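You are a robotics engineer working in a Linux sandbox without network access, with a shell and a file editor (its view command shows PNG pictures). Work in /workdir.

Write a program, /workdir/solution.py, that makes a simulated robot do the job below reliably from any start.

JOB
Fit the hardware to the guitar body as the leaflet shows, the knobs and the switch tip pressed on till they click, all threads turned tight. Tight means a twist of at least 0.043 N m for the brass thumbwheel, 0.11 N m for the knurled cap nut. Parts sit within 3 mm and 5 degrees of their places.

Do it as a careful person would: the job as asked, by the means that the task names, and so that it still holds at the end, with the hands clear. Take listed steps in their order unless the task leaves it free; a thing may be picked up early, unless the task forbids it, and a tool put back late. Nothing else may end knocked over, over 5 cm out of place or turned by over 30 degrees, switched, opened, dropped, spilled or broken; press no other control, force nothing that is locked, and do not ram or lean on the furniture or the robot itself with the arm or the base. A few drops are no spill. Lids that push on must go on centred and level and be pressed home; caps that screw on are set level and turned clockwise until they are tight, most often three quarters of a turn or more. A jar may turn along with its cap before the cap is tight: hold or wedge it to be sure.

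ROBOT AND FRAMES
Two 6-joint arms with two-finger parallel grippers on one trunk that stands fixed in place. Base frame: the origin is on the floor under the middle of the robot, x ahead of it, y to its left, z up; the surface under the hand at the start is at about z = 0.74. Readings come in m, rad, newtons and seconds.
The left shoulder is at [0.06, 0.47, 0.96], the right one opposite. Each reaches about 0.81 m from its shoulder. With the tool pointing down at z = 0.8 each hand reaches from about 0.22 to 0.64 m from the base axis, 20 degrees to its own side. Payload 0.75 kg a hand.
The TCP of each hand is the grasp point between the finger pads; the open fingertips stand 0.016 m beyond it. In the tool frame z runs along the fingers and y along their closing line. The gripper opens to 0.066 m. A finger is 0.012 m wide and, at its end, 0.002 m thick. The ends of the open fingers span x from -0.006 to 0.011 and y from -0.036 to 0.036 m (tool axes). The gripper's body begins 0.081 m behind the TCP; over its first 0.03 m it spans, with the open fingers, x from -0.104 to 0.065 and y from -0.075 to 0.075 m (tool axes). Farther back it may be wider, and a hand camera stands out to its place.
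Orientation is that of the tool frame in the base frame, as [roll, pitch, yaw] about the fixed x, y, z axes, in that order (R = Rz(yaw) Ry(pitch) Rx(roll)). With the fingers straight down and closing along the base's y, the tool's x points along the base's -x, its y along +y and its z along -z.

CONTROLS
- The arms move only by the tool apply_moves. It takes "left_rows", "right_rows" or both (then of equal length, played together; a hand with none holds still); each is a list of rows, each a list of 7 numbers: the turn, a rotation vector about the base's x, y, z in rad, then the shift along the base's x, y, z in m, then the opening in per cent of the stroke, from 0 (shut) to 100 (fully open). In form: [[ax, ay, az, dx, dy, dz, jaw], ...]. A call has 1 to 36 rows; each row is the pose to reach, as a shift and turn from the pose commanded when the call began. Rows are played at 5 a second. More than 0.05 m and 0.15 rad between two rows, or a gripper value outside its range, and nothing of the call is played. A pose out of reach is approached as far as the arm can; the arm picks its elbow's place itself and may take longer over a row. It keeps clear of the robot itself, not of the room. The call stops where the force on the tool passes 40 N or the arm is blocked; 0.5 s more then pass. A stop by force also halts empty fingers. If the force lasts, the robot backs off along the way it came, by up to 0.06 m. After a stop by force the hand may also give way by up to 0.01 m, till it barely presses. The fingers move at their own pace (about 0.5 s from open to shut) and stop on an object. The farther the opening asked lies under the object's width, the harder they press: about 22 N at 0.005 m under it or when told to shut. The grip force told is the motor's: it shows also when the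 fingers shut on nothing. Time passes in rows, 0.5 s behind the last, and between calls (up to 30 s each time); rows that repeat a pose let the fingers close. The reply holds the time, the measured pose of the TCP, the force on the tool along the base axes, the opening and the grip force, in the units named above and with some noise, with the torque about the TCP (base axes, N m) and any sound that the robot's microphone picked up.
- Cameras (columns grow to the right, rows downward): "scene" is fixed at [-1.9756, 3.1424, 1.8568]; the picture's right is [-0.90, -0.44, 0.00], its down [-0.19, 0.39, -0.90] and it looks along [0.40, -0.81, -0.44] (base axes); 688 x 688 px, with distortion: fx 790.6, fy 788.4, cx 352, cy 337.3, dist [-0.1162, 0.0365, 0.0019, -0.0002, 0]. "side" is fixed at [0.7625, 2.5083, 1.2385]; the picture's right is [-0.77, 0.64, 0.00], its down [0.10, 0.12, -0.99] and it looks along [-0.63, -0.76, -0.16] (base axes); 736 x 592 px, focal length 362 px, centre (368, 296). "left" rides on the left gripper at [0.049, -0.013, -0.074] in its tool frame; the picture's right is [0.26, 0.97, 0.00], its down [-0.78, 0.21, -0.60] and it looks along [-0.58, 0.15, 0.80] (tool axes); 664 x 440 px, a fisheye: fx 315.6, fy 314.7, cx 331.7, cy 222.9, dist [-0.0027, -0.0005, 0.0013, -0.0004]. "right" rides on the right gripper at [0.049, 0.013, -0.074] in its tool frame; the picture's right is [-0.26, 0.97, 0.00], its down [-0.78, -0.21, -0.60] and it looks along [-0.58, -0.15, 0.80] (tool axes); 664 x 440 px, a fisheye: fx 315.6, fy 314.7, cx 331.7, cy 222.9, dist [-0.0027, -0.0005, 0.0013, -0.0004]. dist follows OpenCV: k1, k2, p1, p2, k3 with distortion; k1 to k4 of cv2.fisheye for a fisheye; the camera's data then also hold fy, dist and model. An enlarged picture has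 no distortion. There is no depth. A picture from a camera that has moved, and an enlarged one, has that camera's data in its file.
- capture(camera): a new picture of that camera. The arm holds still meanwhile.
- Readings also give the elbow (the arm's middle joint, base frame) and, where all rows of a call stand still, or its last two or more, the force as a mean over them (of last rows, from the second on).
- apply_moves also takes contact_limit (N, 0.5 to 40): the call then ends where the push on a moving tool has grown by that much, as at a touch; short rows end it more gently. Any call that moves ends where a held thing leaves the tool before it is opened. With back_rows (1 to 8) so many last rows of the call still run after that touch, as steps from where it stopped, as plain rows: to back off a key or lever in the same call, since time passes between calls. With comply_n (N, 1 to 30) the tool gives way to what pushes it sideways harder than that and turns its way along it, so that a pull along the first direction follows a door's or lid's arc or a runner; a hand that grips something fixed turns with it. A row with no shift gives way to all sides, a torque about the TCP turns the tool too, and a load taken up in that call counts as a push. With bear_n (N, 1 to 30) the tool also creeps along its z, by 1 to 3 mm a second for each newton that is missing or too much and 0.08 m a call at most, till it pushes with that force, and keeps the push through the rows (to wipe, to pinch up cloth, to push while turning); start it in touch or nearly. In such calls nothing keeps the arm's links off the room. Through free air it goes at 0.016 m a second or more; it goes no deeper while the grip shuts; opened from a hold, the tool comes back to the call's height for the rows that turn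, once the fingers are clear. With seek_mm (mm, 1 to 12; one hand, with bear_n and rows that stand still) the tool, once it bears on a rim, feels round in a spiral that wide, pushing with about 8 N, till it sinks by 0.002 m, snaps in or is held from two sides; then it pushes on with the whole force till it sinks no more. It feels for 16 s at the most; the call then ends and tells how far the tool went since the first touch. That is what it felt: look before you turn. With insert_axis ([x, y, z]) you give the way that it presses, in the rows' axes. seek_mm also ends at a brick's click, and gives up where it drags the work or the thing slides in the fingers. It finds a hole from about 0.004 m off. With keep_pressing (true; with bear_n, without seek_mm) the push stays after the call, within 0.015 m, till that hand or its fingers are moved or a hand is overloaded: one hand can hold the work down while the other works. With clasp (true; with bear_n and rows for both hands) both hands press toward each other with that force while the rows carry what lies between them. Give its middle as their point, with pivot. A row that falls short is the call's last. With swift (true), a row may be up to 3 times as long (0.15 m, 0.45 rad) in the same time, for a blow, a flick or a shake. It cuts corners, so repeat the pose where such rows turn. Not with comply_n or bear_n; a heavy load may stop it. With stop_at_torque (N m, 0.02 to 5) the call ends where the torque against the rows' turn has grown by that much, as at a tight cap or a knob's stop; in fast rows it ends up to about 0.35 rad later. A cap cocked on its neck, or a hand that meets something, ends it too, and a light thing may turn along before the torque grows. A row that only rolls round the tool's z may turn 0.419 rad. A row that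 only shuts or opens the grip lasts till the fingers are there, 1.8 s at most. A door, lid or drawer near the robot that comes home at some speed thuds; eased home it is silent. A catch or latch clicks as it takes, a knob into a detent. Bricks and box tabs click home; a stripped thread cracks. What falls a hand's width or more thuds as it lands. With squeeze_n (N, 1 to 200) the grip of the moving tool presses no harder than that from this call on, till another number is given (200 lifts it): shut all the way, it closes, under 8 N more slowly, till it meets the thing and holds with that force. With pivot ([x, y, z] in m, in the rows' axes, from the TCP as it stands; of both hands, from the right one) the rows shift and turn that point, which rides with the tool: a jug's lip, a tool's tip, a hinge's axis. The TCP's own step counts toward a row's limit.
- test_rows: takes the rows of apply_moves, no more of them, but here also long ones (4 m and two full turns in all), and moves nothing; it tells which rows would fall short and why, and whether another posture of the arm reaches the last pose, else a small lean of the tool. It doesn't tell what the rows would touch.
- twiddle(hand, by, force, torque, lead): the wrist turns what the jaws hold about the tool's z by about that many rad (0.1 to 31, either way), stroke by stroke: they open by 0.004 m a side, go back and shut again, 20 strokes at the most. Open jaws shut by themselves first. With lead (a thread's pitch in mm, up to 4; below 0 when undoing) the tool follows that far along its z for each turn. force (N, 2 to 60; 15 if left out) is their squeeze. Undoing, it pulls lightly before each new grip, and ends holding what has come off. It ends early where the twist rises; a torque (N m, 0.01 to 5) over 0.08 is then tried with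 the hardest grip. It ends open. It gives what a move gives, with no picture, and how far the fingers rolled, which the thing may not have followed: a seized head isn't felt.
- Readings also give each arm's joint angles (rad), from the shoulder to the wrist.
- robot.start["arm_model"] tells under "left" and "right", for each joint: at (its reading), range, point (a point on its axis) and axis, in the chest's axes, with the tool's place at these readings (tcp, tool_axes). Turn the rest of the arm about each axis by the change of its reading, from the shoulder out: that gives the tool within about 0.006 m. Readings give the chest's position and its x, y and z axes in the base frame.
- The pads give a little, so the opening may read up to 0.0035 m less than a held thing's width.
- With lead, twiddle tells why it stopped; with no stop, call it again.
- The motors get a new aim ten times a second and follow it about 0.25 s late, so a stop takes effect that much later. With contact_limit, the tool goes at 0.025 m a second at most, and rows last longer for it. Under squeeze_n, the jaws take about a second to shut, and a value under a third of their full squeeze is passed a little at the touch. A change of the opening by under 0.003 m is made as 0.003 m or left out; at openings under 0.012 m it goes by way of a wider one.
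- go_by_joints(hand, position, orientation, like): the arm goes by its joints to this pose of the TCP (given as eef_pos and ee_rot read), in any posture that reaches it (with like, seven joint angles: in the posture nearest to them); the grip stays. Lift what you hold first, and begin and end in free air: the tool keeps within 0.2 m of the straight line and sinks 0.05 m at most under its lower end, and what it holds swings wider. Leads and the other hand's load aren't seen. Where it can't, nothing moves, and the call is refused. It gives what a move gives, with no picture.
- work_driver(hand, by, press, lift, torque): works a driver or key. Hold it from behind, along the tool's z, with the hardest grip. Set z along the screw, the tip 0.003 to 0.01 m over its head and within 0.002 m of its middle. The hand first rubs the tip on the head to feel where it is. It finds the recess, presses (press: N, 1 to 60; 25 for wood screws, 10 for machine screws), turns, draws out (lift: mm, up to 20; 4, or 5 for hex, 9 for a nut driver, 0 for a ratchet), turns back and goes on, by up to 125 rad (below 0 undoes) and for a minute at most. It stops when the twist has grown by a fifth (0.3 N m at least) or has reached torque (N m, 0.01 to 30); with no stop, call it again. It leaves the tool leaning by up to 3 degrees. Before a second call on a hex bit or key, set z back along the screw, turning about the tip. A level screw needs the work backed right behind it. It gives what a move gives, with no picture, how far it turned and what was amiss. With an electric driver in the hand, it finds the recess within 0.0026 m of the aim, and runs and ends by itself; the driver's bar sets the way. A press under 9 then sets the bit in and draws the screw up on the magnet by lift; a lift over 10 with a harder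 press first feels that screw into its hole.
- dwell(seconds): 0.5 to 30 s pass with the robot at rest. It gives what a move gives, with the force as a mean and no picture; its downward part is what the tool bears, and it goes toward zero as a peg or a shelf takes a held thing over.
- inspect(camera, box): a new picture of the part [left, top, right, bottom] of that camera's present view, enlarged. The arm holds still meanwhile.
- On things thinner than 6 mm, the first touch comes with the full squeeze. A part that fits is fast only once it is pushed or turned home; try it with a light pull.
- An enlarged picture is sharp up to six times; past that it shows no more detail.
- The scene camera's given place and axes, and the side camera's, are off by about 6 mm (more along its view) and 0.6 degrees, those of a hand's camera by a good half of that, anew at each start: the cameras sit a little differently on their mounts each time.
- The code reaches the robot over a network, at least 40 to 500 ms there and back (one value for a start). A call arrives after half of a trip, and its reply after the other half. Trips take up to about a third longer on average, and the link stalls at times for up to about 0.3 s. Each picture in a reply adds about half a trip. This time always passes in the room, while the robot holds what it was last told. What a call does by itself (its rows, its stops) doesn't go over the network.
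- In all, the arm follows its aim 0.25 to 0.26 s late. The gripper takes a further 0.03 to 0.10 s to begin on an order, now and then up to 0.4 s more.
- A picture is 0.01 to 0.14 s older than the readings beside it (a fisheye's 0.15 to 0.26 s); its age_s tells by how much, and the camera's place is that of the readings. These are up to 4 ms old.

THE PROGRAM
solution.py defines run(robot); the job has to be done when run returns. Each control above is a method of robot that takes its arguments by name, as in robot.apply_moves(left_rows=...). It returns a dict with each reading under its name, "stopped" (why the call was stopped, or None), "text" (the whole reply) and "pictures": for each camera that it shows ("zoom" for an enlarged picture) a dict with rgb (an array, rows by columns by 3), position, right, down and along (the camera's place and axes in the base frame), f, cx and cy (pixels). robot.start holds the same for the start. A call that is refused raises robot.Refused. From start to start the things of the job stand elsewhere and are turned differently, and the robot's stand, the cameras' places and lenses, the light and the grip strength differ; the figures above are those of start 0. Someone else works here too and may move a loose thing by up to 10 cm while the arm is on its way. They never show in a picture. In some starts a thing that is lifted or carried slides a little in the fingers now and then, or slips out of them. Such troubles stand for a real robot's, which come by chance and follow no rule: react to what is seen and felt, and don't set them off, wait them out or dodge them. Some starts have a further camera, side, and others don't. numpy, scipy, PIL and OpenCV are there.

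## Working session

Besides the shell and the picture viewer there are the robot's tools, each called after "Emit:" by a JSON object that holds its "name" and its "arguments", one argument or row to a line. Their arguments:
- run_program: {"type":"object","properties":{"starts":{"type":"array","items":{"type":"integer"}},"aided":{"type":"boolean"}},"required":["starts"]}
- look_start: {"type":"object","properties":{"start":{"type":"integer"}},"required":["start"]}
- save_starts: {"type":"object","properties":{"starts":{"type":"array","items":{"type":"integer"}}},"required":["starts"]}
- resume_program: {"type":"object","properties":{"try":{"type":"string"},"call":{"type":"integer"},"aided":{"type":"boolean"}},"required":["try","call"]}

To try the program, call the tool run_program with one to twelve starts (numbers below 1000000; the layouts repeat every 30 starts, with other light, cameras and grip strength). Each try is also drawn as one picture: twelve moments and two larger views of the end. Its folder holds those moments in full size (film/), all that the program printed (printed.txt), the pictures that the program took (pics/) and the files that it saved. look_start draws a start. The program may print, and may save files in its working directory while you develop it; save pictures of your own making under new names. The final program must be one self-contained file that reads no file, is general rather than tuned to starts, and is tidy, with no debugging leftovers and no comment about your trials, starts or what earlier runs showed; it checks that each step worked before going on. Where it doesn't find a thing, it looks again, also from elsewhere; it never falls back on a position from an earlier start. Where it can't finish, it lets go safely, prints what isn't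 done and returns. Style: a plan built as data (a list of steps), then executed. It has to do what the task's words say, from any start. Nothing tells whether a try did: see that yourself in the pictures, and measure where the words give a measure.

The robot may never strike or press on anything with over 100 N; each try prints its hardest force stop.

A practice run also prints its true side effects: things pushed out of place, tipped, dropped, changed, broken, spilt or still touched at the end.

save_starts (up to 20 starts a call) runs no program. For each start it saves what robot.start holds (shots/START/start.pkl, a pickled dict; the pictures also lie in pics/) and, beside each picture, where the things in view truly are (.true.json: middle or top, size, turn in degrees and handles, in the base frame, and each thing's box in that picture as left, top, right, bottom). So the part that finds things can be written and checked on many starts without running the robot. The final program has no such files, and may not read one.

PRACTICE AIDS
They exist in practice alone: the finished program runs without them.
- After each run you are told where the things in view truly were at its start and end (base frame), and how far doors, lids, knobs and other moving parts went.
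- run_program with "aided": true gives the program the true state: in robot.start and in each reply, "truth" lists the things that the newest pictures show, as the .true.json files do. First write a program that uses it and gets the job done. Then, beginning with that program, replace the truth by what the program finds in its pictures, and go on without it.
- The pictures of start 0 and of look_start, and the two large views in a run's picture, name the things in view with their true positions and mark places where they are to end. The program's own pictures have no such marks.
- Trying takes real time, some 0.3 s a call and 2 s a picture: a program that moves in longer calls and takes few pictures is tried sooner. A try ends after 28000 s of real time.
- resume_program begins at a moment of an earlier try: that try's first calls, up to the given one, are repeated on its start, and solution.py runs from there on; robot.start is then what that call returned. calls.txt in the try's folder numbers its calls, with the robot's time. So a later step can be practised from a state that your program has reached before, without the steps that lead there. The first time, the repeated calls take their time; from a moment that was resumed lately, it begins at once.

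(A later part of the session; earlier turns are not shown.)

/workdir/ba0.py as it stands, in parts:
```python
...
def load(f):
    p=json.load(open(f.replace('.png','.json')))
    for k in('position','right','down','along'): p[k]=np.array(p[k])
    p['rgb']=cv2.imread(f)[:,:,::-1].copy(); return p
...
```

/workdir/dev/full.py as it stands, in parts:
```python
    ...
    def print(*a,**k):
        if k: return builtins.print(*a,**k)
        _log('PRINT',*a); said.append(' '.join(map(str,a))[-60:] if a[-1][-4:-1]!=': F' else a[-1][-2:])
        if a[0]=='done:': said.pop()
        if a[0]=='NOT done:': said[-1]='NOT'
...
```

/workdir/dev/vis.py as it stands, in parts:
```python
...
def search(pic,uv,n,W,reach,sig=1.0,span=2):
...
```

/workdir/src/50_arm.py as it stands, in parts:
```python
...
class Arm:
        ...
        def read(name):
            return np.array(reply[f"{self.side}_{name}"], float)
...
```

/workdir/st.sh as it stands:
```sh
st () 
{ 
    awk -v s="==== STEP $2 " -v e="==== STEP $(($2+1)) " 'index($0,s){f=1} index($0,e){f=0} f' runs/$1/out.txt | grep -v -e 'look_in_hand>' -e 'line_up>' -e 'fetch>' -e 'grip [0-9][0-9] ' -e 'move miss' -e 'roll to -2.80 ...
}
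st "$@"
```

```bash
cd /workdir && bash st.sh 023_start1 2 220 | head -60; bash st.sh 023_start4 3 220 | head -50
```

```text
 166.4 #116 ==== STEP 2 thumbwheel onto the near post
 166.4 #116 examine> thumbwheel [ 582. -330. 753.7] tilt 0 head 0 m0.76 lean 0 twist 15 off 0
 170.8 #119 examine thumbwheel [ 579. -329.8 759.5] tilt 1 head 0 m1.06 | err [-2. -0.8 0.5] ttilt 0 tyaw 65.0
 170.8 #119 pick> right thumbwheel lean 0 twist 15 off 0
 179.5 #124 grip 0 -> F [-0.5 -0.4 0.2] w 18.3 
 181.2 #126 look_in_hand [ 2.7 0.1 15. ] rot [ 0.3 -1.1 0. ] m1.09
 181.2 #126 pick True
 181.2 #126 insert> 
 185.9 #130 look_in_hand [ 2.8 0. 15.1] rot [ 0.2 -0.8 0. ] m1.13
 185.9 #131 glance_at_guitar [-0.3 0.2 0.4] [-0.1 -0.1 0. ] place [393.8 -22.5] 326.5 true [394.7 -23.7] -33 held in G [-35.8 -47.5 41. ] tilt 0.1 yaw 74.9 true [-37.1 -47. 41. ] ttilt 1 tyaw 137
 188.2 #132 PRINT thumbwheel onto the near post: FB
 188.2 #132 recover> 
 193.1 #136 study_guitar> 
 196.7 #140 glance_at_guitar [-0.7 0.3 -0.1] [ 0.1 0.2 -0. ] place [393.4 -22.3] 326.5 true [394.7 -23.7] -33
 200.1 #143 glance_at_guitar [ 0.3 -0.5 0.1] [-0. -0.1 0. ] place [393.5 -22.6] 326.5 true [394.7 -23.7] -33
 200.1 #143 survey> 
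 214.8 #158 update cream pickup 286 210 m0.77; knob 344 -280 m0.86; knob 414 -286 m0.86; thumbwheel 602 -288 m0.75; switch tip 514 -394 m0.86; cap nut 426 -402 m0.81; cap nut 474 -454 m0.80; cap nut 278 296 m0.51; switch
 214.8 #158 look_if_left_on> 
 224.9 #162 glance_at_guitar [-0.1 0.2 0.1] [ 0. 0. -0.] place [393.5 -22.5] 326.5 true [394.7 -23.7] -33
 224.9 #163 seen_at_seat inf | true off [-0.1 1. ] foot 8 tilt 36
 230.2 #167 glance_at_guitar [ 0.9 -0.5 -0.3] [-0.1 -0.1 0.1] place [393.6 -22.7] 326.5 true [394.7 -23.7] -33
 230.2 #168 seen_at_seat inf | true off [-0.1 1. ] foot 8 tilt 36
 237.0 #172 glance_at_guitar [-1.1 1. -0.4] [ 0.2 0.2 -0.1] place [393.4 -22.5] 326.5 true [394.7 -23.7] -33
 237.0 #173 seen_at_seat inf | true off [-0.1 1. ] foot 8 tilt 36
 237.0 #173 examine> thumbwheel [ 602. -288. 753.7] tilt 0 head 0 m0.75 lean 0 twist 15 off 0
 242.9 #177 examine thumbwheel [ 596. -289.8 758.7] tilt 1 head 0 m1.06 | err [-3. -0.8 -0.3] ttilt 0 tyaw 65.0
 242.9 #177 pick> right thumbwheel lean 0 twist 15 off 0
 251.0 #183 grip 0 -> F [3.3 1.3 0.3] w 18.3 
 252.7 #185 look_in_hand [ 2.4 -0. 15.4] rot [ 0.4 -0.7 0. ] m1.08
 252.7 #185 pick True
 252.7 #185 insert> 
 257.2 #189 look_in_hand [ 2.6 0.1 15.1] rot [0.4 0.4 0. ] m1.19
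 257.2 #190 glance_at_guitar [ 0. -0.2 0. ] [-0.2 -0. -0. ] place [393.4 -22.5] 326.5 true [394.7 -23.7] -33 held in G [-35. -48.3 42.6] tilt 0.9 yaw 75.2 true [-35.7 -47.3 42. ] ttilt 1 tyaw 137
 263.0 #194 depth_in 1.4
 267.1 #195 rub [1. 1.5] off [ 0.3 -0. -1.3] F [-4.4 -6.2 0.5] w 18.3 
 267.1 #195 depth_in 6.8
 267.1 #195 depth_in 6.8
 267.1 #195 depth_in 6.8
 268.5 #196 depth_in 8.2
 271.0 #197 rub [1.] off [0.9 0.7 6.3] F [-7.3 -9.1 12.1] w 18.3 
 272.4 #198 depth_in 8.2
 274.9 #199 rub [1.] off [0.9 0.9 8.3] F [ -6.6 -10.1 12.5] w 18.3 
 276.5 #200 depth_in 8.2
 279.0 #201 rub [1.] off [ 0.9 1. 10.7] F [ -7.9 -12.6 16. ] w 18.3 
 280.4 #202 depth_in 8.2
 284.1 #205 turn_tight> 
 285.1 #207 glance_at_guitar [-0. -0.3 -0.7] [-0.1 0. -0. ] place [393.4 -22.9] 326.5 true [394.7 -23.7] -33
 298.1 #212 roll to 2.80 at 2.79 z 799.2 F [-0.9 -1.3 -0.5] w 19.2 
 316.2 #217 roll to 2.80 at 2.79 z 799.7 F [-0.8 -0.8 -0.1] w 18.9 
 334.8 #222 roll to 2.80 at 2.80 z 798.5 F [-0.1 -1.2 0.1] w 18.6 
 353.0 #227 roll to 2.80 at 2.79 z 798.6 F [2.1 1.4 0.5] w 18.6 
 369.0 #232 roll to 2.80 at 1.18 z 798.9 F [-0.8 -0.1 0.9] w 18.6 TQ
 371.7 #234 roll to 0.00 at 0.01 z 798.8 F [0.8 2.7 0.7] w 30.6 
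 379.0 #237 roll to 1.00 at 0.56 z 798.2 F [0.5 0.2 0. ] w 19.5 TQ
 381.7 #239 turn_tight True
 382.8 #241 glance_at_guitar [0. 0.2 0. ] [-0. 0.1 0.1] place [393.4 -22.7] 326.6 true [394.7 -23.7] -33
 382.8 #242 seen_at_seat 6.3 | true off [-0.9 0.4] foot 2 tilt 0
 388.7 #246 glance_at_guitar [ 1. -0.5 -0.5] [ 0.1 -0.1 0.1] place [393.7 -23.1] 326.6 true [394.7 -23.7] -33
 388.7 #247 seen_at_seat 7.2 | true off [-0.9 0.4] foot 2 tilt 0
 395.5 #251 glance_at_guitar [-1. 0.7 -0.2] [ 0.2 0.2 -0.1] place [393.5 -23. ] 326.6 true [394.7 -23.7] -33
 347.5 #233 ==== STEP 3 thumbwheel onto the far post
 347.5 #233 examine> thumbwheel [ 466. -306. 753.7] tilt 0 head 0 m0.77 lean 0 twist 315 off 0
 353.9 #237 examine thumbwheel [ 463.5 -302.8 759.5] tilt 0 head 0 m1.13 | err [ 1.5 -9.8 0.5] ttilt 0 tyaw 94.0
 353.9 #237 pick> right thumbwheel lean 0 twist 30 off 0
 366.9 #245 grip 0 -> F [-0.2 -0.3 -1.1] w 19.5 
 368.5 #247 look_in_hand [ 2.7 0.2 15.2] rot [0.2 0. 0. ] m1.06
 368.5 #247 pick True
 368.5 #247 insert> 
 372.7 #251 look_in_hand [ 2.5 0. 15.8] rot [0.4 0.2 0. ] m1.08
 372.7 #252 glance_at_guitar [-0.3 -0.2 -0. ] [0. 0.1 0.1] place [387. -23.1] 322.6 true [380.6 -14.2] -37 held in G [ 37.8 -46.9 41. ] tilt 0.4 yaw 59.9 true [ 37.9 -46.3 41. ] ttilt 0 tyaw 152
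 374.5 #253 PRINT thumbwheel onto the far post: FB
 374.5 #253 recover> 
 379.0 #257 study_guitar> 
 382.5 #261 glance_at_guitar [ 0.3 -0.5 0.6] [-0.1 -0.1 -0. ] place [386.8 -23.6] 322.7 true [380.6 -14.2] -37
 385.8 #264 glance_at_guitar [0.2 0.2 0.6] [ 0.1 -0. -0. ] place [386.9 -23.7] 322.7 true [380.6 -14.2] -37
 385.8 #264 survey> 
 399.5 #279 update knob 548 -478 m0.85; knob 390 -446 m0.85; cap nut 700 -320 m0.81; switch tip 602 -412 m0.77; cap nut 540 -408 m0.59; switch tip 680 268 m0.51; switch tip 438 184 m0.32; switch tip 634 106 m0.30; tailpi
 399.5 #279 look_if_left_on> 
 409.2 #283 glance_at_guitar [-0.1 0.2 0. ] [ 0. -0. 0.] place [386.9 -23.5] 322.7 true [380.6 -14.2] -37
 409.2 #284 seen_at_seat inf | true off [0.9 1.7] foot 9 tilt 43
 414.7 #288 glance_at_guitar [-0.7 -0.6 -0.8] [0.1 0.4 0.2] place [386.8 -23.8] 322.7 true [380.6 -14.2] -37
 414.7 #289 seen_at_seat inf | true off [0.9 1.7] foot 9 tilt 43
 421.2 #293 glance_at_guitar [ 0.1 0.9 -0.2] [-0.1 -0. -0.2] place [386.8 -23.6] 322.7 true [380.6 -14.2] -37
 421.2 #294 seen_at_seat inf | true off [0.9 1.7] foot 9 tilt 43
 421.2 #294 survey> 
 437.1 #310 update knob 548 -478 m0.84; knob 390 -444 m0.83; cap nut 700 -320 m0.83; switch tip 604 -412 m0.76; cap nut 540 -408 m0.60; switch tip 680 268 m0.41; switch tip 634 108 m0.32; switch tip 438 184 m0.32; tailpi
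 445.6 #311 survey> 
 458.5 #326 update cream pickup 660 276 m0.79; black pickup 408 346 m0.79; tailpiece 460 432 m0.89; bridge 570 278 m0.77; knob 548 -478 m0.84; knob 390 -444 m0.83; cap nut 700 -320 m0.83; switch tip 604 -412 m0.76; cap n
 464.1 #327 survey> 
 476.1 #341 update knob 390 -444 m0.85; knob 548 -478 m0.82; cap nut 700 -320 m0.84; switch tip 602 -412 m0.81; cap nut 540 -408 m0.56; switch tip 680 270 m0.53; cap nut 742 156 m0.34; switch tip 642 84 m0.33; switch tip
 483.1 #342 survey> 
 495.1 #356 update cream pickup 660 276 m0.78; black pickup 410 344 m0.78; tailpiece 462 432 m0.86; bridge 570 278 m0.76; thumbwheel 400 -90 m0.33; knob 390 -444 m0.85; knob 548 -478 m0.82; cap nut 700 -320 m0.84; switch
 495.1 #356 PRINT thumbwheel onto the far post: no thumbwheel can be found
 495.1 #356 recover> 
 504.0 #360 study_guitar> 
 506.2 #363 glance_at_guitar [-0.3 -0.2 0. ] [-0. 0. 0.] place [385.8 -23.9] 322.8 true [380.6 -14.2] -37
 509.5 #366 glance_at_guitar [1.3 0.3 0.2] [ 0.2 -0.1 0.2] place [386.3 -24. ] 322.8 true [380.6 -14.2] -37
 509.5 #366 survey> 
 523.3 #381 update cream pickup 660 276 m0.79; black pickup 408 346 m0.78; tailpiece 460 432 m0.88; bridge 568 280 m0.76; thumbwheel 400 -90 m0.33; knob 390 -444 m0.85; knob 548 -478 m0.82; cap nut 700 -320 m0.84; switch
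 523.3 #381 look_if_left_on> 
 534.3 #386 glance_at_guitar [-0.1 0.3 0.1] [-0. 0.1 -0. ] place [386.1 -23.7] 322.8 true [380.6 -14.2] -37
 534.3 #387 seen_at_seat inf | true off [0.9 1.7] foot 9 tilt 43
 539.5 #391 glance_at_guitar [-0.2 0.2 -0.1] [0.2 0.3 0.1] place [386.3 -23.7] 322.8 true [380.6 -14.2] -37
 539.5 #392 seen_at_seat inf | true off [0.9 1.7] foot 9 tilt 43
 545.8 #396 glance_at_guitar [-0. 0.8 -0.3] [-0.2 -0. -0.2] place [385.9 -23.5] 322.8 true [380.6 -14.2] -37
 545.8 #397 seen_at_seat inf | true off [0.9 1.7] foot 9 tilt 43
 545.8 #397 examine> thumbwheel [400. -90. 785.7] tilt 0 head 0 m0.33 lean 0 twist 0 off 0
 562.2 #409 examine None
 562.2 #409 look_about> 
 573.1 #416 update bridge 568 252 m0.62; knob 392 -446 m0.86; cap nut 702 -318 m0.86; switch tip 604 -410 m0.85; switch tip 612 252 m0.62; switch tip 608 130 m0.39; cap nut 196 -64 m0.35; switch tip 544 114 m0.35; switch
```

```bash
cd /workdir && cat > t56.py <<'E'
exec(open('dev/util.py').read())
import re
np.set_printoptions(precision=0)
for f in sorted(glob.glob('runs/*/out.txt')):
    T=open(f).read().splitlines()
    for k,l in enumerate(T):
        if 'slipped out' in l and 'PRINT' in l:
            run=f[5:-8]; c=int(re.search(r'#(\d+)',l)[1])
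            try: L=[x for x in pickle.load(open(f'runs/{run}/log.pkl','rb')) if x[0]!='note']
            except Exception: continue
            if c>=len(L): continue
            n,kw,r=L[c]; s=kw.get('hand') or ('left' if 'left_rows' in kw else 'right')
            j=c
            while j>0 and not (L[j][0]=='apply_moves' and L[j][1].get(s+'_rows',[[0]*7])[-1][6]>0): j-=1
            name=l.split('the ')[-2].split(' slipped')[0]
            print(run,c,name,n,'calls since open',c-j,'t',round(r['clock']-L[j][2]['clock'],1),'from',np.array(L[j][2][s+'_eef_pos'])*1000,'at',np.array(r[s+'_eef_pos'])*1000,(r['stopped'] or '')[:30])
E
python3 t56.py
```

```text
019_start8 288 tailpiece apply_moves calls since open 2 t 3.5 from [725. 372. 764.] at [723. 371. 803.] stopped in row 5 (left hand): 
019_start8 390 cap nut apply_moves calls since open 8 t 18.4 from [ 414. -339.  757.] at [ 374. -348.  855.] stopped in row 5 (right hand):
020_start10 542 cream pickup apply_moves calls since open 4 t 4.7 from [394. 421. 772.] at [392. 420. 897.] stopped in row 3 (left hand): 
020_start10 759 switch tip apply_moves calls since open 4 t 4.5 from [ 424. -398.  761.] at [ 422. -398.  892.] stopped in row 3 (right hand):
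020_start13 266 bridge apply_moves calls since open 2 t 3.4 from [434. 429. 761.] at [435. 429. 802.] stopped in row 5 (left hand): 
020_start20 670 knob go_by_joints calls since open 8 t 11.6 from [273.   0. 806.] at [ 385. -285.  870.] stopped (right hand): the held
020_start20 699 knob apply_moves calls since open 4 t 5.1 from [ 757. -387.  760.] at [ 757. -389.  955.] stopped in row 5 (right hand):
020_start9 101 thumbwheel apply_moves calls since open 6 t 7.4 from [ 440. -342.  775.] at [339. -46. 839.] stopped in row 4 (right hand):
021_start15 495 black pickup apply_moves calls since open 2 t 2.9 from [644. 338. 772.] at [642. 338. 810.] stopped in row 5 (left hand): 
021_start18 470 cream pickup apply_moves calls since open 2 t 3.5 from [424. 397. 772.] at [423. 397. 812.] stopped in row 5 (left hand): 
021_start27 91 cap nut apply_moves calls since open 6 t 10.2 from [364. -74. 757.] at [ 426. -490.  775.] stopped in row 6 (right hand):
022_start18 148 knob apply_moves calls since open 6 t 10.7 from [ 741. -410.  760.] at [ 396. -415.  776.] stopped in row 8 (right hand):
023_start5 143 thumbwheel apply_moves calls since open 2 t 3.2 from [ 489. -406.  775.] at [ 489. -406.  815.] stopped in row 5 (right hand):
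```

```bash
cd /workdir && wc -l src/*.py && cat mk.sh && cat src/85_steps.py src/90_plan.py
```

```text
   114 src/00_head.py
   268 src/10_picture.py
    63 src/20_hand.py
   113 src/30_guitar.py
   140 src/35_parts.py
    31 src/36_colour.py
    99 src/37_recognise.py
    50 src/40_kin.py
   265 src/50_arm.py
   112 src/55_chart.py
   105 src/60_world.py
    94 src/65_scene.py
   167 src/70_grasp.py
   261 src/80_job.py
   370 src/85_steps.py
   100 src/90_plan.py
  2352 total
#!/bin/sh
# ./mk.sh final | ./mk.sh [steps list] [state file]
cd /workdir
if [ "$1" = final ]; then cat src/*.py > solution.py; else
cat src/*.py dev/rec.py dev/full.py > solution.py
echo "STEPS=[$1]; RESUME='$2'.split()" >> solution.py; fi
python3 -m py_compile solution.py
# ---------------------------------------------------------------- the steps

WORK_PLACE = np.array([0.335, -0.045])
HANDLE = PINS["near post"]
SWING_AREA = 0.015


def get_ready(bench, step):
    """Calibrate the cameras and the arms, and chart the table."""
    for arm in bench.arms.values():
        arm.jump(pose((0.27, -0.38 * arm.mirror, 0.98), DOWN))
        arm.grip(STROKE, 2)
        picture = arm.look()
        arm.cloth, picture.blockers = cloth_tone(picture), []
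        arm.mount = calibrate_mount(picture, arm.mount, STROKE)[0]
    bench.use("right")
    bench.search_guitar()
    bench.study_guitar()
    bench.use("left")
    bench.study_guitar()
    pictures = bench.survey()
    bench.use("right")
    bench.scene.update(pictures + bench.survey(), complete=True)


def towed_through(guitar):
    """The cells that the guitar sweeps when it is towed by its handle to the work place."""
    swept = np.zeros(GRID_X.shape, bool)
    handle, yaw = carry(guitar, HANDLE.place)[:2], yaw_of(guitar)
    way = (WORK_PLACE - handle) / 12
    for _ in range(13):
        frame = flat_pose(*handle, 0, yaw) @ pose(-HANDLE.place)
        swept |= footprint(placed(BODY_OUTLINE, frame), 25 * MM)
        lever = handle - frame[:2, 3]
        handle, yaw = handle + way, yaw + (lever[0] * way[1] - lever[1] * way[0]) / SWING_AREA
    return swept


def clear_the_way(bench, step):
    """Move the loose parts out of the guitar's way."""
    bench.kept_clear = towed_through(bench.tracker.guitar)
    for _ in range(10):
        guesses = [part for part in bench.scene.loose if bench.kept_clear[cells_of(part.solid)].any()]
        if not guesses:
            return
        guess = min(guesses, key=lambda part: part.kind.side != bench.arm.side)
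        part = bench.examine(guess, None)
        if part is None:
            bench.look_about(guess.middle)
        else:
            bench.restage(part)
    raise Trouble("the way for the guitar body can't be cleared")


def bring_guitar_near(bench, step):
    """Tow the guitar by a bridge post to where a hand can stand upright over each of its threads."""
    for _ in range(4):
        bench.use("right")
        bench.study_guitar(GUITAR_VIEWS[1:2])
        if norm(carry(bench.tracker.guitar, HANDLE.place)[:2] - WORK_PLACE) < 15 * MM:
            bench.kept_clear[:] = False
            return
        clear_the_way(bench, step)
        arm = bench.use("right")

        def grasp(guitar):
            post = carry(guitar, HANDLE.place + Z * 3.5 * MM)
            way = WORK_PLACE - post[:2]
            azimuth = arm.bearing(post) + wrap(2 * (np.arctan2(way[0], -way[1]) - arm.bearing(post))) / 2
            return arm.fingertips_at(post, azimuth)

        arm.jaw = 24 * MM
        arm.travel(arm.drawn_in(raised(grasp(bench.tracker.guitar), 35 * MM)))
        guitar = bench.glance_at_guitar()
        if guitar is None:
            continue
        tool = grasp(guitar)
        arm.settle(tool, 1.5 * MM, 1 * MM)
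        arm.grip(0)
        goal = pose(np.r_[WORK_PLACE - carry(guitar, HANDLE.place)[:2], 0]) @ tool
        lead = np.zeros(3)
        for _ in range(4):
            miss = arm.move(pose(lead) @ goal, 8 * MM)[:3] - lead
            if norm(miss[:2]) < 6 * MM or arm.width < 2 * MM or arm.reply["stopped"]:
                break
            lead = np.clip(lead + miss * (1, 1, 0.5), -40 * MM, 40 * MM)
        bench.let_go(20 * MM)
        bench.search_guitar()
    raise Trouble("the guitar body can't be brought within reach")


def fetch(bench, step):
    """Get the step's part into the hand that fits it, held so that it can be put in its place."""
    arm = bench.arms[step.kind.side]

    def fitting_grasp(part):
        propped = part.kind is not WHEEL and len(bench.scene.floors_at(part)) > 1 and part.middle[2] > (
            TABLE_Z + part.kind.middle[2] + 5 * MM) and part.kind.round
        if part.tilt > 10 * DEG or propped:
            return None
        room = Room(bench.scene.heights(part))
        for grasp in islice(room.grasps(arm, part, bench.failed_grasps, lambda grasp: (
                abs(grasp.lean) <= step.lean and grasp.offset < 10 * MM and abs(grasp.askew(part)) < DEG)), 20):
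            grasp.pad_x = PAD_X if step.lean else 1 * MM
            held = grasp.held(part, grasp.tool(part))
            if next(room.spins(arm, held, bench.tracker.guitar @ step.seat), None) is not None:
                return grasp
        return None

    for _ in range(8):
        part = bench.find(step.kind, fitting_grasp)
        grasp = fitting_grasp(part)
        if grasp is None:
            bench.restage(part)
        elif bench.use(arm.side) and bench.pick(part, grasp):
            return
    raise Trouble(f"the {step.kind.name} can't be picked up")


def line_up(bench, step):
    """Hold the part over its place. Returns the tool pose for each depth of the part's foot in it."""
    arm = bench.arm
    room = Room(bench.scene.heights())
    spin = next(room.spins(arm, arm.held, bench.tracker.guitar @ step.seat), None)
    if spin is None:
        raise Trouble(f"the {step.kind.name} sits badly in the fingers")

    def tool_at(guitar, depth):
        entry = raised(step.seat, step.entry - step.seat[2, 3] - depth)
        tool = guitar @ entry @ flat_pose(0, 0, 0, spin) @ inverse(arm.held.frame)
        if step.lean:
            return tool
        foot = carry(tool, arm.held.frame[:3, 3])
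        tool = pose(rotation=turn_onto(tool[:3, 2], -guitar[:3, 2]) @ tool[:3, :3])
        return pose(foot - carry(tool, arm.held.frame[:3, 3])) @ tool

    for height in (18 * MM, 70 * MM):
        arm.travel(arm.drawn_in(tool_at(bench.tracker.guitar, -height)))
        bench.look_in_hand()
        guitar = bench.glance_at_guitar()
        if guitar is not None:
            return lambda depth: tool_at(guitar, depth)
    raise Trouble("the guitar body is not where it was")


def depth_in(arm, tool_at):
    """How far the held part's foot is below the mouth of its place."""
    foot = arm.held.frame[:3, 3]
    return (carry(tool_at(0), foot) - carry(arm.tool, foot))[2]


def rub(arm, tool, radii):
    """Circle round a pose that lies beyond what the held part touches, once for each radius."""
    middle = carry(tool, arm.held.frame[:3, 3])
    angles = np.arange(1, 8 * len(radii) + 1) * np.pi / 4
    twist = 0 if arm.held.kind.round else 0.35 * np.sin(angles * 0.375) / arm.held.kind.half_length
    arm.follow([flat_pose(*(middle + radius * circle(0, 1, [angle])[0]), yaw * radius) @ pose(-middle) @ tool
                for radius, angle, yaw in zip(np.repeat(radii, 8), angles, twist + 0 * angles)], keen=0.001)


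def is_in(arm, tool_at, step):
    """Whether the held part is past the mouth of its place."""
    return depth_in(arm, tool_at) > min(0.5 * PROBE, 0.4 * step.depth)


def let_down(arm, tool_at, depth):
    """Lower a part that is past the mouth of its place, wiggling it where it binds."""
    for beyond in np.array([1.5, 3.5, 6]) * MM:
        arm.move(tool_at(depth + beyond), 3 * MM)
        if depth_in(arm, tool_at) > depth - 2.5 * MM:
            return True
        rub(arm, tool_at(depth + beyond), [1 * MM])
    arm.move(tool_at(depth + 3.5 * MM), 3 * MM)
    return depth_in(arm, tool_at) > 0.55 * depth


def insert(bench, step):
    """Feel the held part into the mouth of its place and let it down as far as it goes without force."""
    arm = bench.arm
    for attempt in range(5):
        tool_at = line_up(bench, step)
        arm.settle(tool_at(-3.5 * MM), 0.5 * MM, 1.5 * MM)
        arm.move(tool_at(PROBE), 2.5 * MM)
        for radii in np.array([(1, 1.5), (2, 2.5), (3, 3.5), (4, 4.5)])[:4 if attempt else 3] * MM:
            if not is_in(arm, tool_at, step):
                rub(arm, tool_at(PROBE), radii)
        if is_in(arm, tool_at, step) and let_down(arm, tool_at, step.depth):
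            return tool_at
        arm.move(tool_at(-10 * MM), 5 * MM)
    raise Trouble(f"the {step.kind.name} won't go into its place")


def seen_at_seat(bench, step):
    """How high over its place the step's part is seen from where the hand is; infinite if it is not."""
    arm = bench.arm
    guitar = bench.glance_at_guitar(Part(step.kind, bench.tracker.guitar @ step.seat))
    seat = (bench.tracker.guitar if guitar is None else guitar) @ step.seat
    picture = arm.look(Part(step.kind, seat).surroundings(10 * MM))
    shown = step.kind.top() if step.seat[2, 3] < 0 else step.kind
    sight = flat_pose(0, 0, 0, np.arctan2(*(seat - arm.camera)[1::-1, 3]))
    doubt = (np.array([0.03, 0.8, 3]) * MM, 0.5 * DEG)
    lifts = np.arange(0, step.entry - step.seat[2, 3] + 1 * MM, 2.5 * MM)
    part = max((refined(picture, Part(shown, raised(seat, lift)), doubt, sight) for lift in lifts),
               key=lambda part: part.merit)
    off = (inverse(seat) @ part.frame)[:3, 3]
    upright = angle_between(part.frame[:3, 2], seat[:3, 2]) < 4 * DEG
    return off[2] if part.merit > 0.5 and norm(off[:2]) < 2 * MM and upright else np.inf


def height_at_seat(bench, step):
    """How high over its place the step's part sits. If it seems not to be home, look from aside, too."""
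    arm = bench.arm
    arm.grip(STROKE, 2)
    height = seen_at_seat(bench, step)
    part = Part(step.kind, bench.tracker.guitar @ step.seat)
    for tool in bench.from_aside(part, arm.bearing(part.middle), LEANS[LEANS > 20 * DEG]):
        if height > HOME:
            arm.travel(bench.hover(tool))
            height = min(height, seen_at_seat(bench, step))
    return height


def sign_off(bench, step, home):
    """Count a part as fitted if it is home."""
    if not home:
        raise Trouble(f"the {step.kind.name} is not home")
    bench.scene.forget(carry(bench.tracker.guitar, step.seat[:3, 3]))
    bench.tracker.fitted.append(Part(step.kind, step.seat))


def look_if_left_on(bench, step):
    """Note a part that a mishap has left at its place, where wide pictures may not show it."""
    arm = bench.use(step.kind.side)
    seat = bench.tracker.guitar @ step.seat
    top = carry(seat, Z * step.kind.height)
    arm.travel(bench.hover(arm.fingertips_at(top, arm.bearing(top))))
    height = height_at_seat(bench, step)
    if height < np.inf:
        bench.scene.forget(top)
        bench.scene.loose.append(Part(step.kind, raised(seat, height)))
    elif not step.kind.round:
        bench.scene.loose.append(Part(step.kind, seat, 0.5))


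def push_till_click(arm, tool):
    """Press straight down to a pose's height, harder and harder, until a click is heard. Then ease off."""
    arm.heard, start = "", arm.tool
    for force in (6, 10, 14, 18, 22, 26):
        arm.move(raised(start, arm.tool[2, 3] - start[2, 3] - 3 * MM), press=force)
        if arm.clicked or arm.tool[2, 3] < tool[2, 3] - 5 * MM or arm.force[2] > 30 or arm.reply["stopped"]:
            break
    arm.grip(arm.jaw, 2)
    return arm.clicked


def press_from_above(bench, step, height):
    """Press with shut fingers on a part that sits at a height over its place. Tells if it is home then."""
    arm = bench.arm
    top = carry(bench.tracker.guitar @ step.seat, Z * (step.kind.height + step.kind.crest))
    tool = arm.fingertips_at(top, arm.bearing(top))
    arm.travel(arm.drawn_in(raised(tool, HOVER)))
    arm.grip(0)
    arm.settle(raised(tool, 4 * MM + max(0, height)), 0.6 * MM)
    arm.move(raised(tool, height - 1 * MM), 3 * MM)
    clicked = push_till_click(arm, tool)
    arm.move(arm.drawn_in(raised(tool, HOVER)))
    return clicked or height_at_seat(bench, step) < HOME


def set_in(bench, step):
    """Lower a part onto its pins or into its cavity."""
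    fetch(bench, step)
    insert(bench, step)
    bench.let_go()
    height = height_at_seat(bench, step)
    sign_off(bench, step, height < HOME or height < np.inf and press_from_above(bench, step, height))


def press_on(bench, step):
    """Put a part on its shaft and press it until it clicks."""
    clicked = False
    with suppress(Stuck):
        fetch(bench, step)
        arm = bench.arm
        arm.heard = ""
        tool_at = insert(bench, step)
        clicked = arm.clicked or push_till_click(arm, tool_at(step.entry - step.seat[2, 3]))
        if not clicked:
            bench.look_in_hand()
            if not is_in(arm, tool_at, step):
                raise Trouble(f"the {step.kind.name} missed its shaft")
        bench.let_go()
    if not clicked:
        height = height_at_seat(bench, step)
        clicked = height < np.inf and press_from_above(bench, step, height)
    sign_off(bench, step, clicked)


def roll(arm, joints, angle, pace, **options):
    """Turn only the wrist, to an angle, with the other joints aimed at the given readings."""
    angles = np.linspace(arm.joints[5], angle, int(abs(angle - arm.joints[5]) / pace) + 2)[1:]
    arm.play([arm.aim(np.r_[joints[:5], value], 0) for value in angles], **options)


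def start_thread(bench, step):
    """Set the held part on a thread's end and give it a first turn, until a light pull shows it is on."""
    arm = bench.arm
    for _ in range(5):
        tool_at = line_up(bench, step)
        roll(arm, arm.joints, -WRIST_SWING, 0.4)
        foot = carry(tool_at(0), arm.held.frame[:3, 3])
        start = pose(rotation=turn_onto(arm.tool[:3, 2], tool_at(0)[:3, 2]) @ arm.tool[:3, :3])
        start = pose(foot - carry(start, arm.held.frame[:3, 3])) @ start
        arm.settle(raised(start, 3.5 * MM), 0.5 * MM, 1.5 * MM)
        arm.move(raised(start, -PROBE), 2.5 * MM)
        rub(arm, raised(start, -PROBE), np.array([1.0, 1.5]) * MM)
        centred = pose((*foot[:2], start[2, 3] - PROBE), start)
        roll(arm, arm.joints_for(centred, arm.joints), WRIST_SWING, 0.25)
        if arm.holds_fast():
            return
        arm.move(raised(arm.tool, 10 * MM))
    raise Trouble(f"the {step.kind.name} won't take on its thread")


def turn_tight(bench, step):
    """Turn a part on its thread, stroke by stroke, until it twice resists with the step's torque."""
    arm = bench.use(step.kind.side)
    opening = 2 * step.kind.half_width + 11 * MM
    axis = carry(bench.tracker.guitar, np.r_[step.seat[:2, 3], step.fingertips + FINGER_TIP])
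    arm.travel(raised(leaning(axis, 0, arm.bearing(axis)), HOVER))
    guitar = bench.glance_at_guitar()
    if guitar is not None:
        axis = carry(guitar, np.r_[step.seat[:2, 3], step.fingertips + FINGER_TIP])
    arm.jaw = opening
    arm.move(leaning(axis, 0, arm.bearing(axis)), 10 * MM)
    resisted = False
    for _ in range(12):
        start, end, pace = (0.0, 1.0, 0.05) if resisted else (-WRIST_SWING, WRIST_SWING, 0.2)
        roll(arm, arm.joints_for(leaning(axis, 0, arm.bearing(axis))), start, 0.4)
        tool = pose(axis, turn_onto(arm.tool[:3, 2], -Z) @ arm.tool[:3, :3])
        arm.settle(tool, 1.2 * MM, 1 * MM, tries=4)
        joints = arm.joints_for(tool, arm.joints)
        arm.jaw = 0
        arm.play([arm.aim(joints, 0)] * 3)
        if arm.width > opening - 16 * MM:
            roll(arm, joints, end, pace, stop_at_torque=step.torque)
        gripped = arm.width > opening - 16 * MM
        resisted = "torque" in (arm.reply["stopped"] or "")
        tight = resisted and start == 0 and arm.joints[5] < 0.6
        arm.grip(opening, 2)
        if tight or not gripped:
            break
    arm.move(raised(arm.tool, HOVER), 10 * MM)
    return tight


def screw_on(bench, step):
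    """Put a part on its thread and turn it tight."""
    with suppress(Stuck):
        fetch(bench, step)
        (insert if step.depth > PROBE else start_thread)(bench, step)
        bench.let_go()
    for _ in range(5):
        tight = turn_tight(bench, step)
        height = height_at_seat(bench, step)
        if height == np.inf or tight and height < HOME:
            break
    sign_off(bench, step, tight and height < HOME)


# ---------------------------------------------------------------- the plan

PROBE = 5.5 * MM     # how far past a mouth a part is aimed while it feels for it
HOME = 1.8 * MM      # how much too high a fitted part may seem to sit
WRIST_SWING = 2.8
TRIES = 4


@dataclass
class Step:
    """One step. Heights are those over the guitar's top face."""
    title: str
    action: Callable
    kind: Kind = None
    seat: np.ndarray = None     # the fitted part's pose in the guitar's frame
    entry: float = 0.0          # the height at which its foot meets the pin or cavity
    depth: float = 0.0          # how far it goes in from there without force
    lean: float = 30 * DEG      # the most that the hand may lean with it
    fingertips: float = 0.0     # the fingertips' height while they turn it
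    torque: float = 0.0         # the twist to turn it to


def on_pins(title, action, kind, names, height, depth, **more):
    middle = np.mean([PINS[name].place for name in names], 0)
    return Step(title, action, kind, pose(middle + Z * height * MM), PINS[names[0]].height, depth * MM, **more)


def in_cavity(kind, name):
    return Step(f"{kind.name} into the {name}", set_in, kind, pose(CAVITIES[name] - Z * CAVITY_DEPTH), 0, 11 * MM)


POSTS, STUDS = ("near post", "far post"), ("near stud", "far stud")
PLAN = [
    Step("look over the table", get_ready),
    Step("bring the guitar body within reach", bring_guitar_near),
    *(on_pins(f"thumbwheel onto the {post}", screw_on, WHEEL, [post], 1.3, 13,
              fingertips=3 * MM, torque=0.07) for post in POSTS),
    on_pins("bridge onto the posts", set_in, BRIDGE, POSTS, 8.7, 10),
    on_pins("tailpiece onto the studs", set_in, TAILPIECE, STUDS, 4.8, 19),
    *(on_pins(f"cap nut onto the {stud}", screw_on, NUT, [stud], 16.5, 1.5, lean=0.0,
              fingertips=21.5 * MM, torque=0.14) for stud in STUDS),
    in_cavity(CREAM_PICKUP, "neck cavity"),
    in_cavity(BLACK_PICKUP, "bridge cavity"),
    *(on_pins(f"knob onto the {shaft}", press_on, KNOB, [shaft], 3.4, 9)
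      for shaft in ("first shaft", "second shaft")),
    on_pins("switch tip onto the lever", press_on, TIP, ["lever"], 13.6, 3.7),
]


def recover(bench, step):
    """After a mishap: put down what is held, and look at the guitar and the loose parts anew."""
    arm = bench.arm
    if arm is None:
        return
    with suppress(Stuck):
        if arm.held:
            bench.leave_if_stuck()
            arm.rise()
            bench.put_down()
        else:
            bench.let_go()
    arm.grip(STROKE, 2)
    bench.study_guitar(GUITAR_VIEWS[:2])
    if step.kind:
        bench.scene.update(bench.survey())
        look_if_left_on(bench, step)


def carry_out(bench, step):
    """Do a step, trying again after mishaps. Returns whether it is done."""
    for attempt in range(TRIES):
        try:
            if attempt:
                recover(bench, step)
            step.action(bench, step)
            return True
        except (Trouble, bench.robot.Refused) as trouble:
            print(f"{step.title}: {trouble}")
    return False


def stand_down(bench):
    """Let go of what is held, on the table if that can be done, and take the hands away."""
    for way_out in (bench.put_down, bench.let_go):
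        if bench.arm and bench.arm.held:
            with suppress(Trouble, bench.robot.Refused):
                way_out()
    for arm in bench.arms.values():
        with suppress(Trouble, bench.robot.Refused):
            bench.park(arm)


def run(robot):
    bench = Bench(robot)
    left = list(PLAN)
    while left and carry_out(bench, left[0]):
        print("done:", left.pop(0).title)
    stand_down(bench)
    for step in left:
        print("NOT done:", step.title)
```

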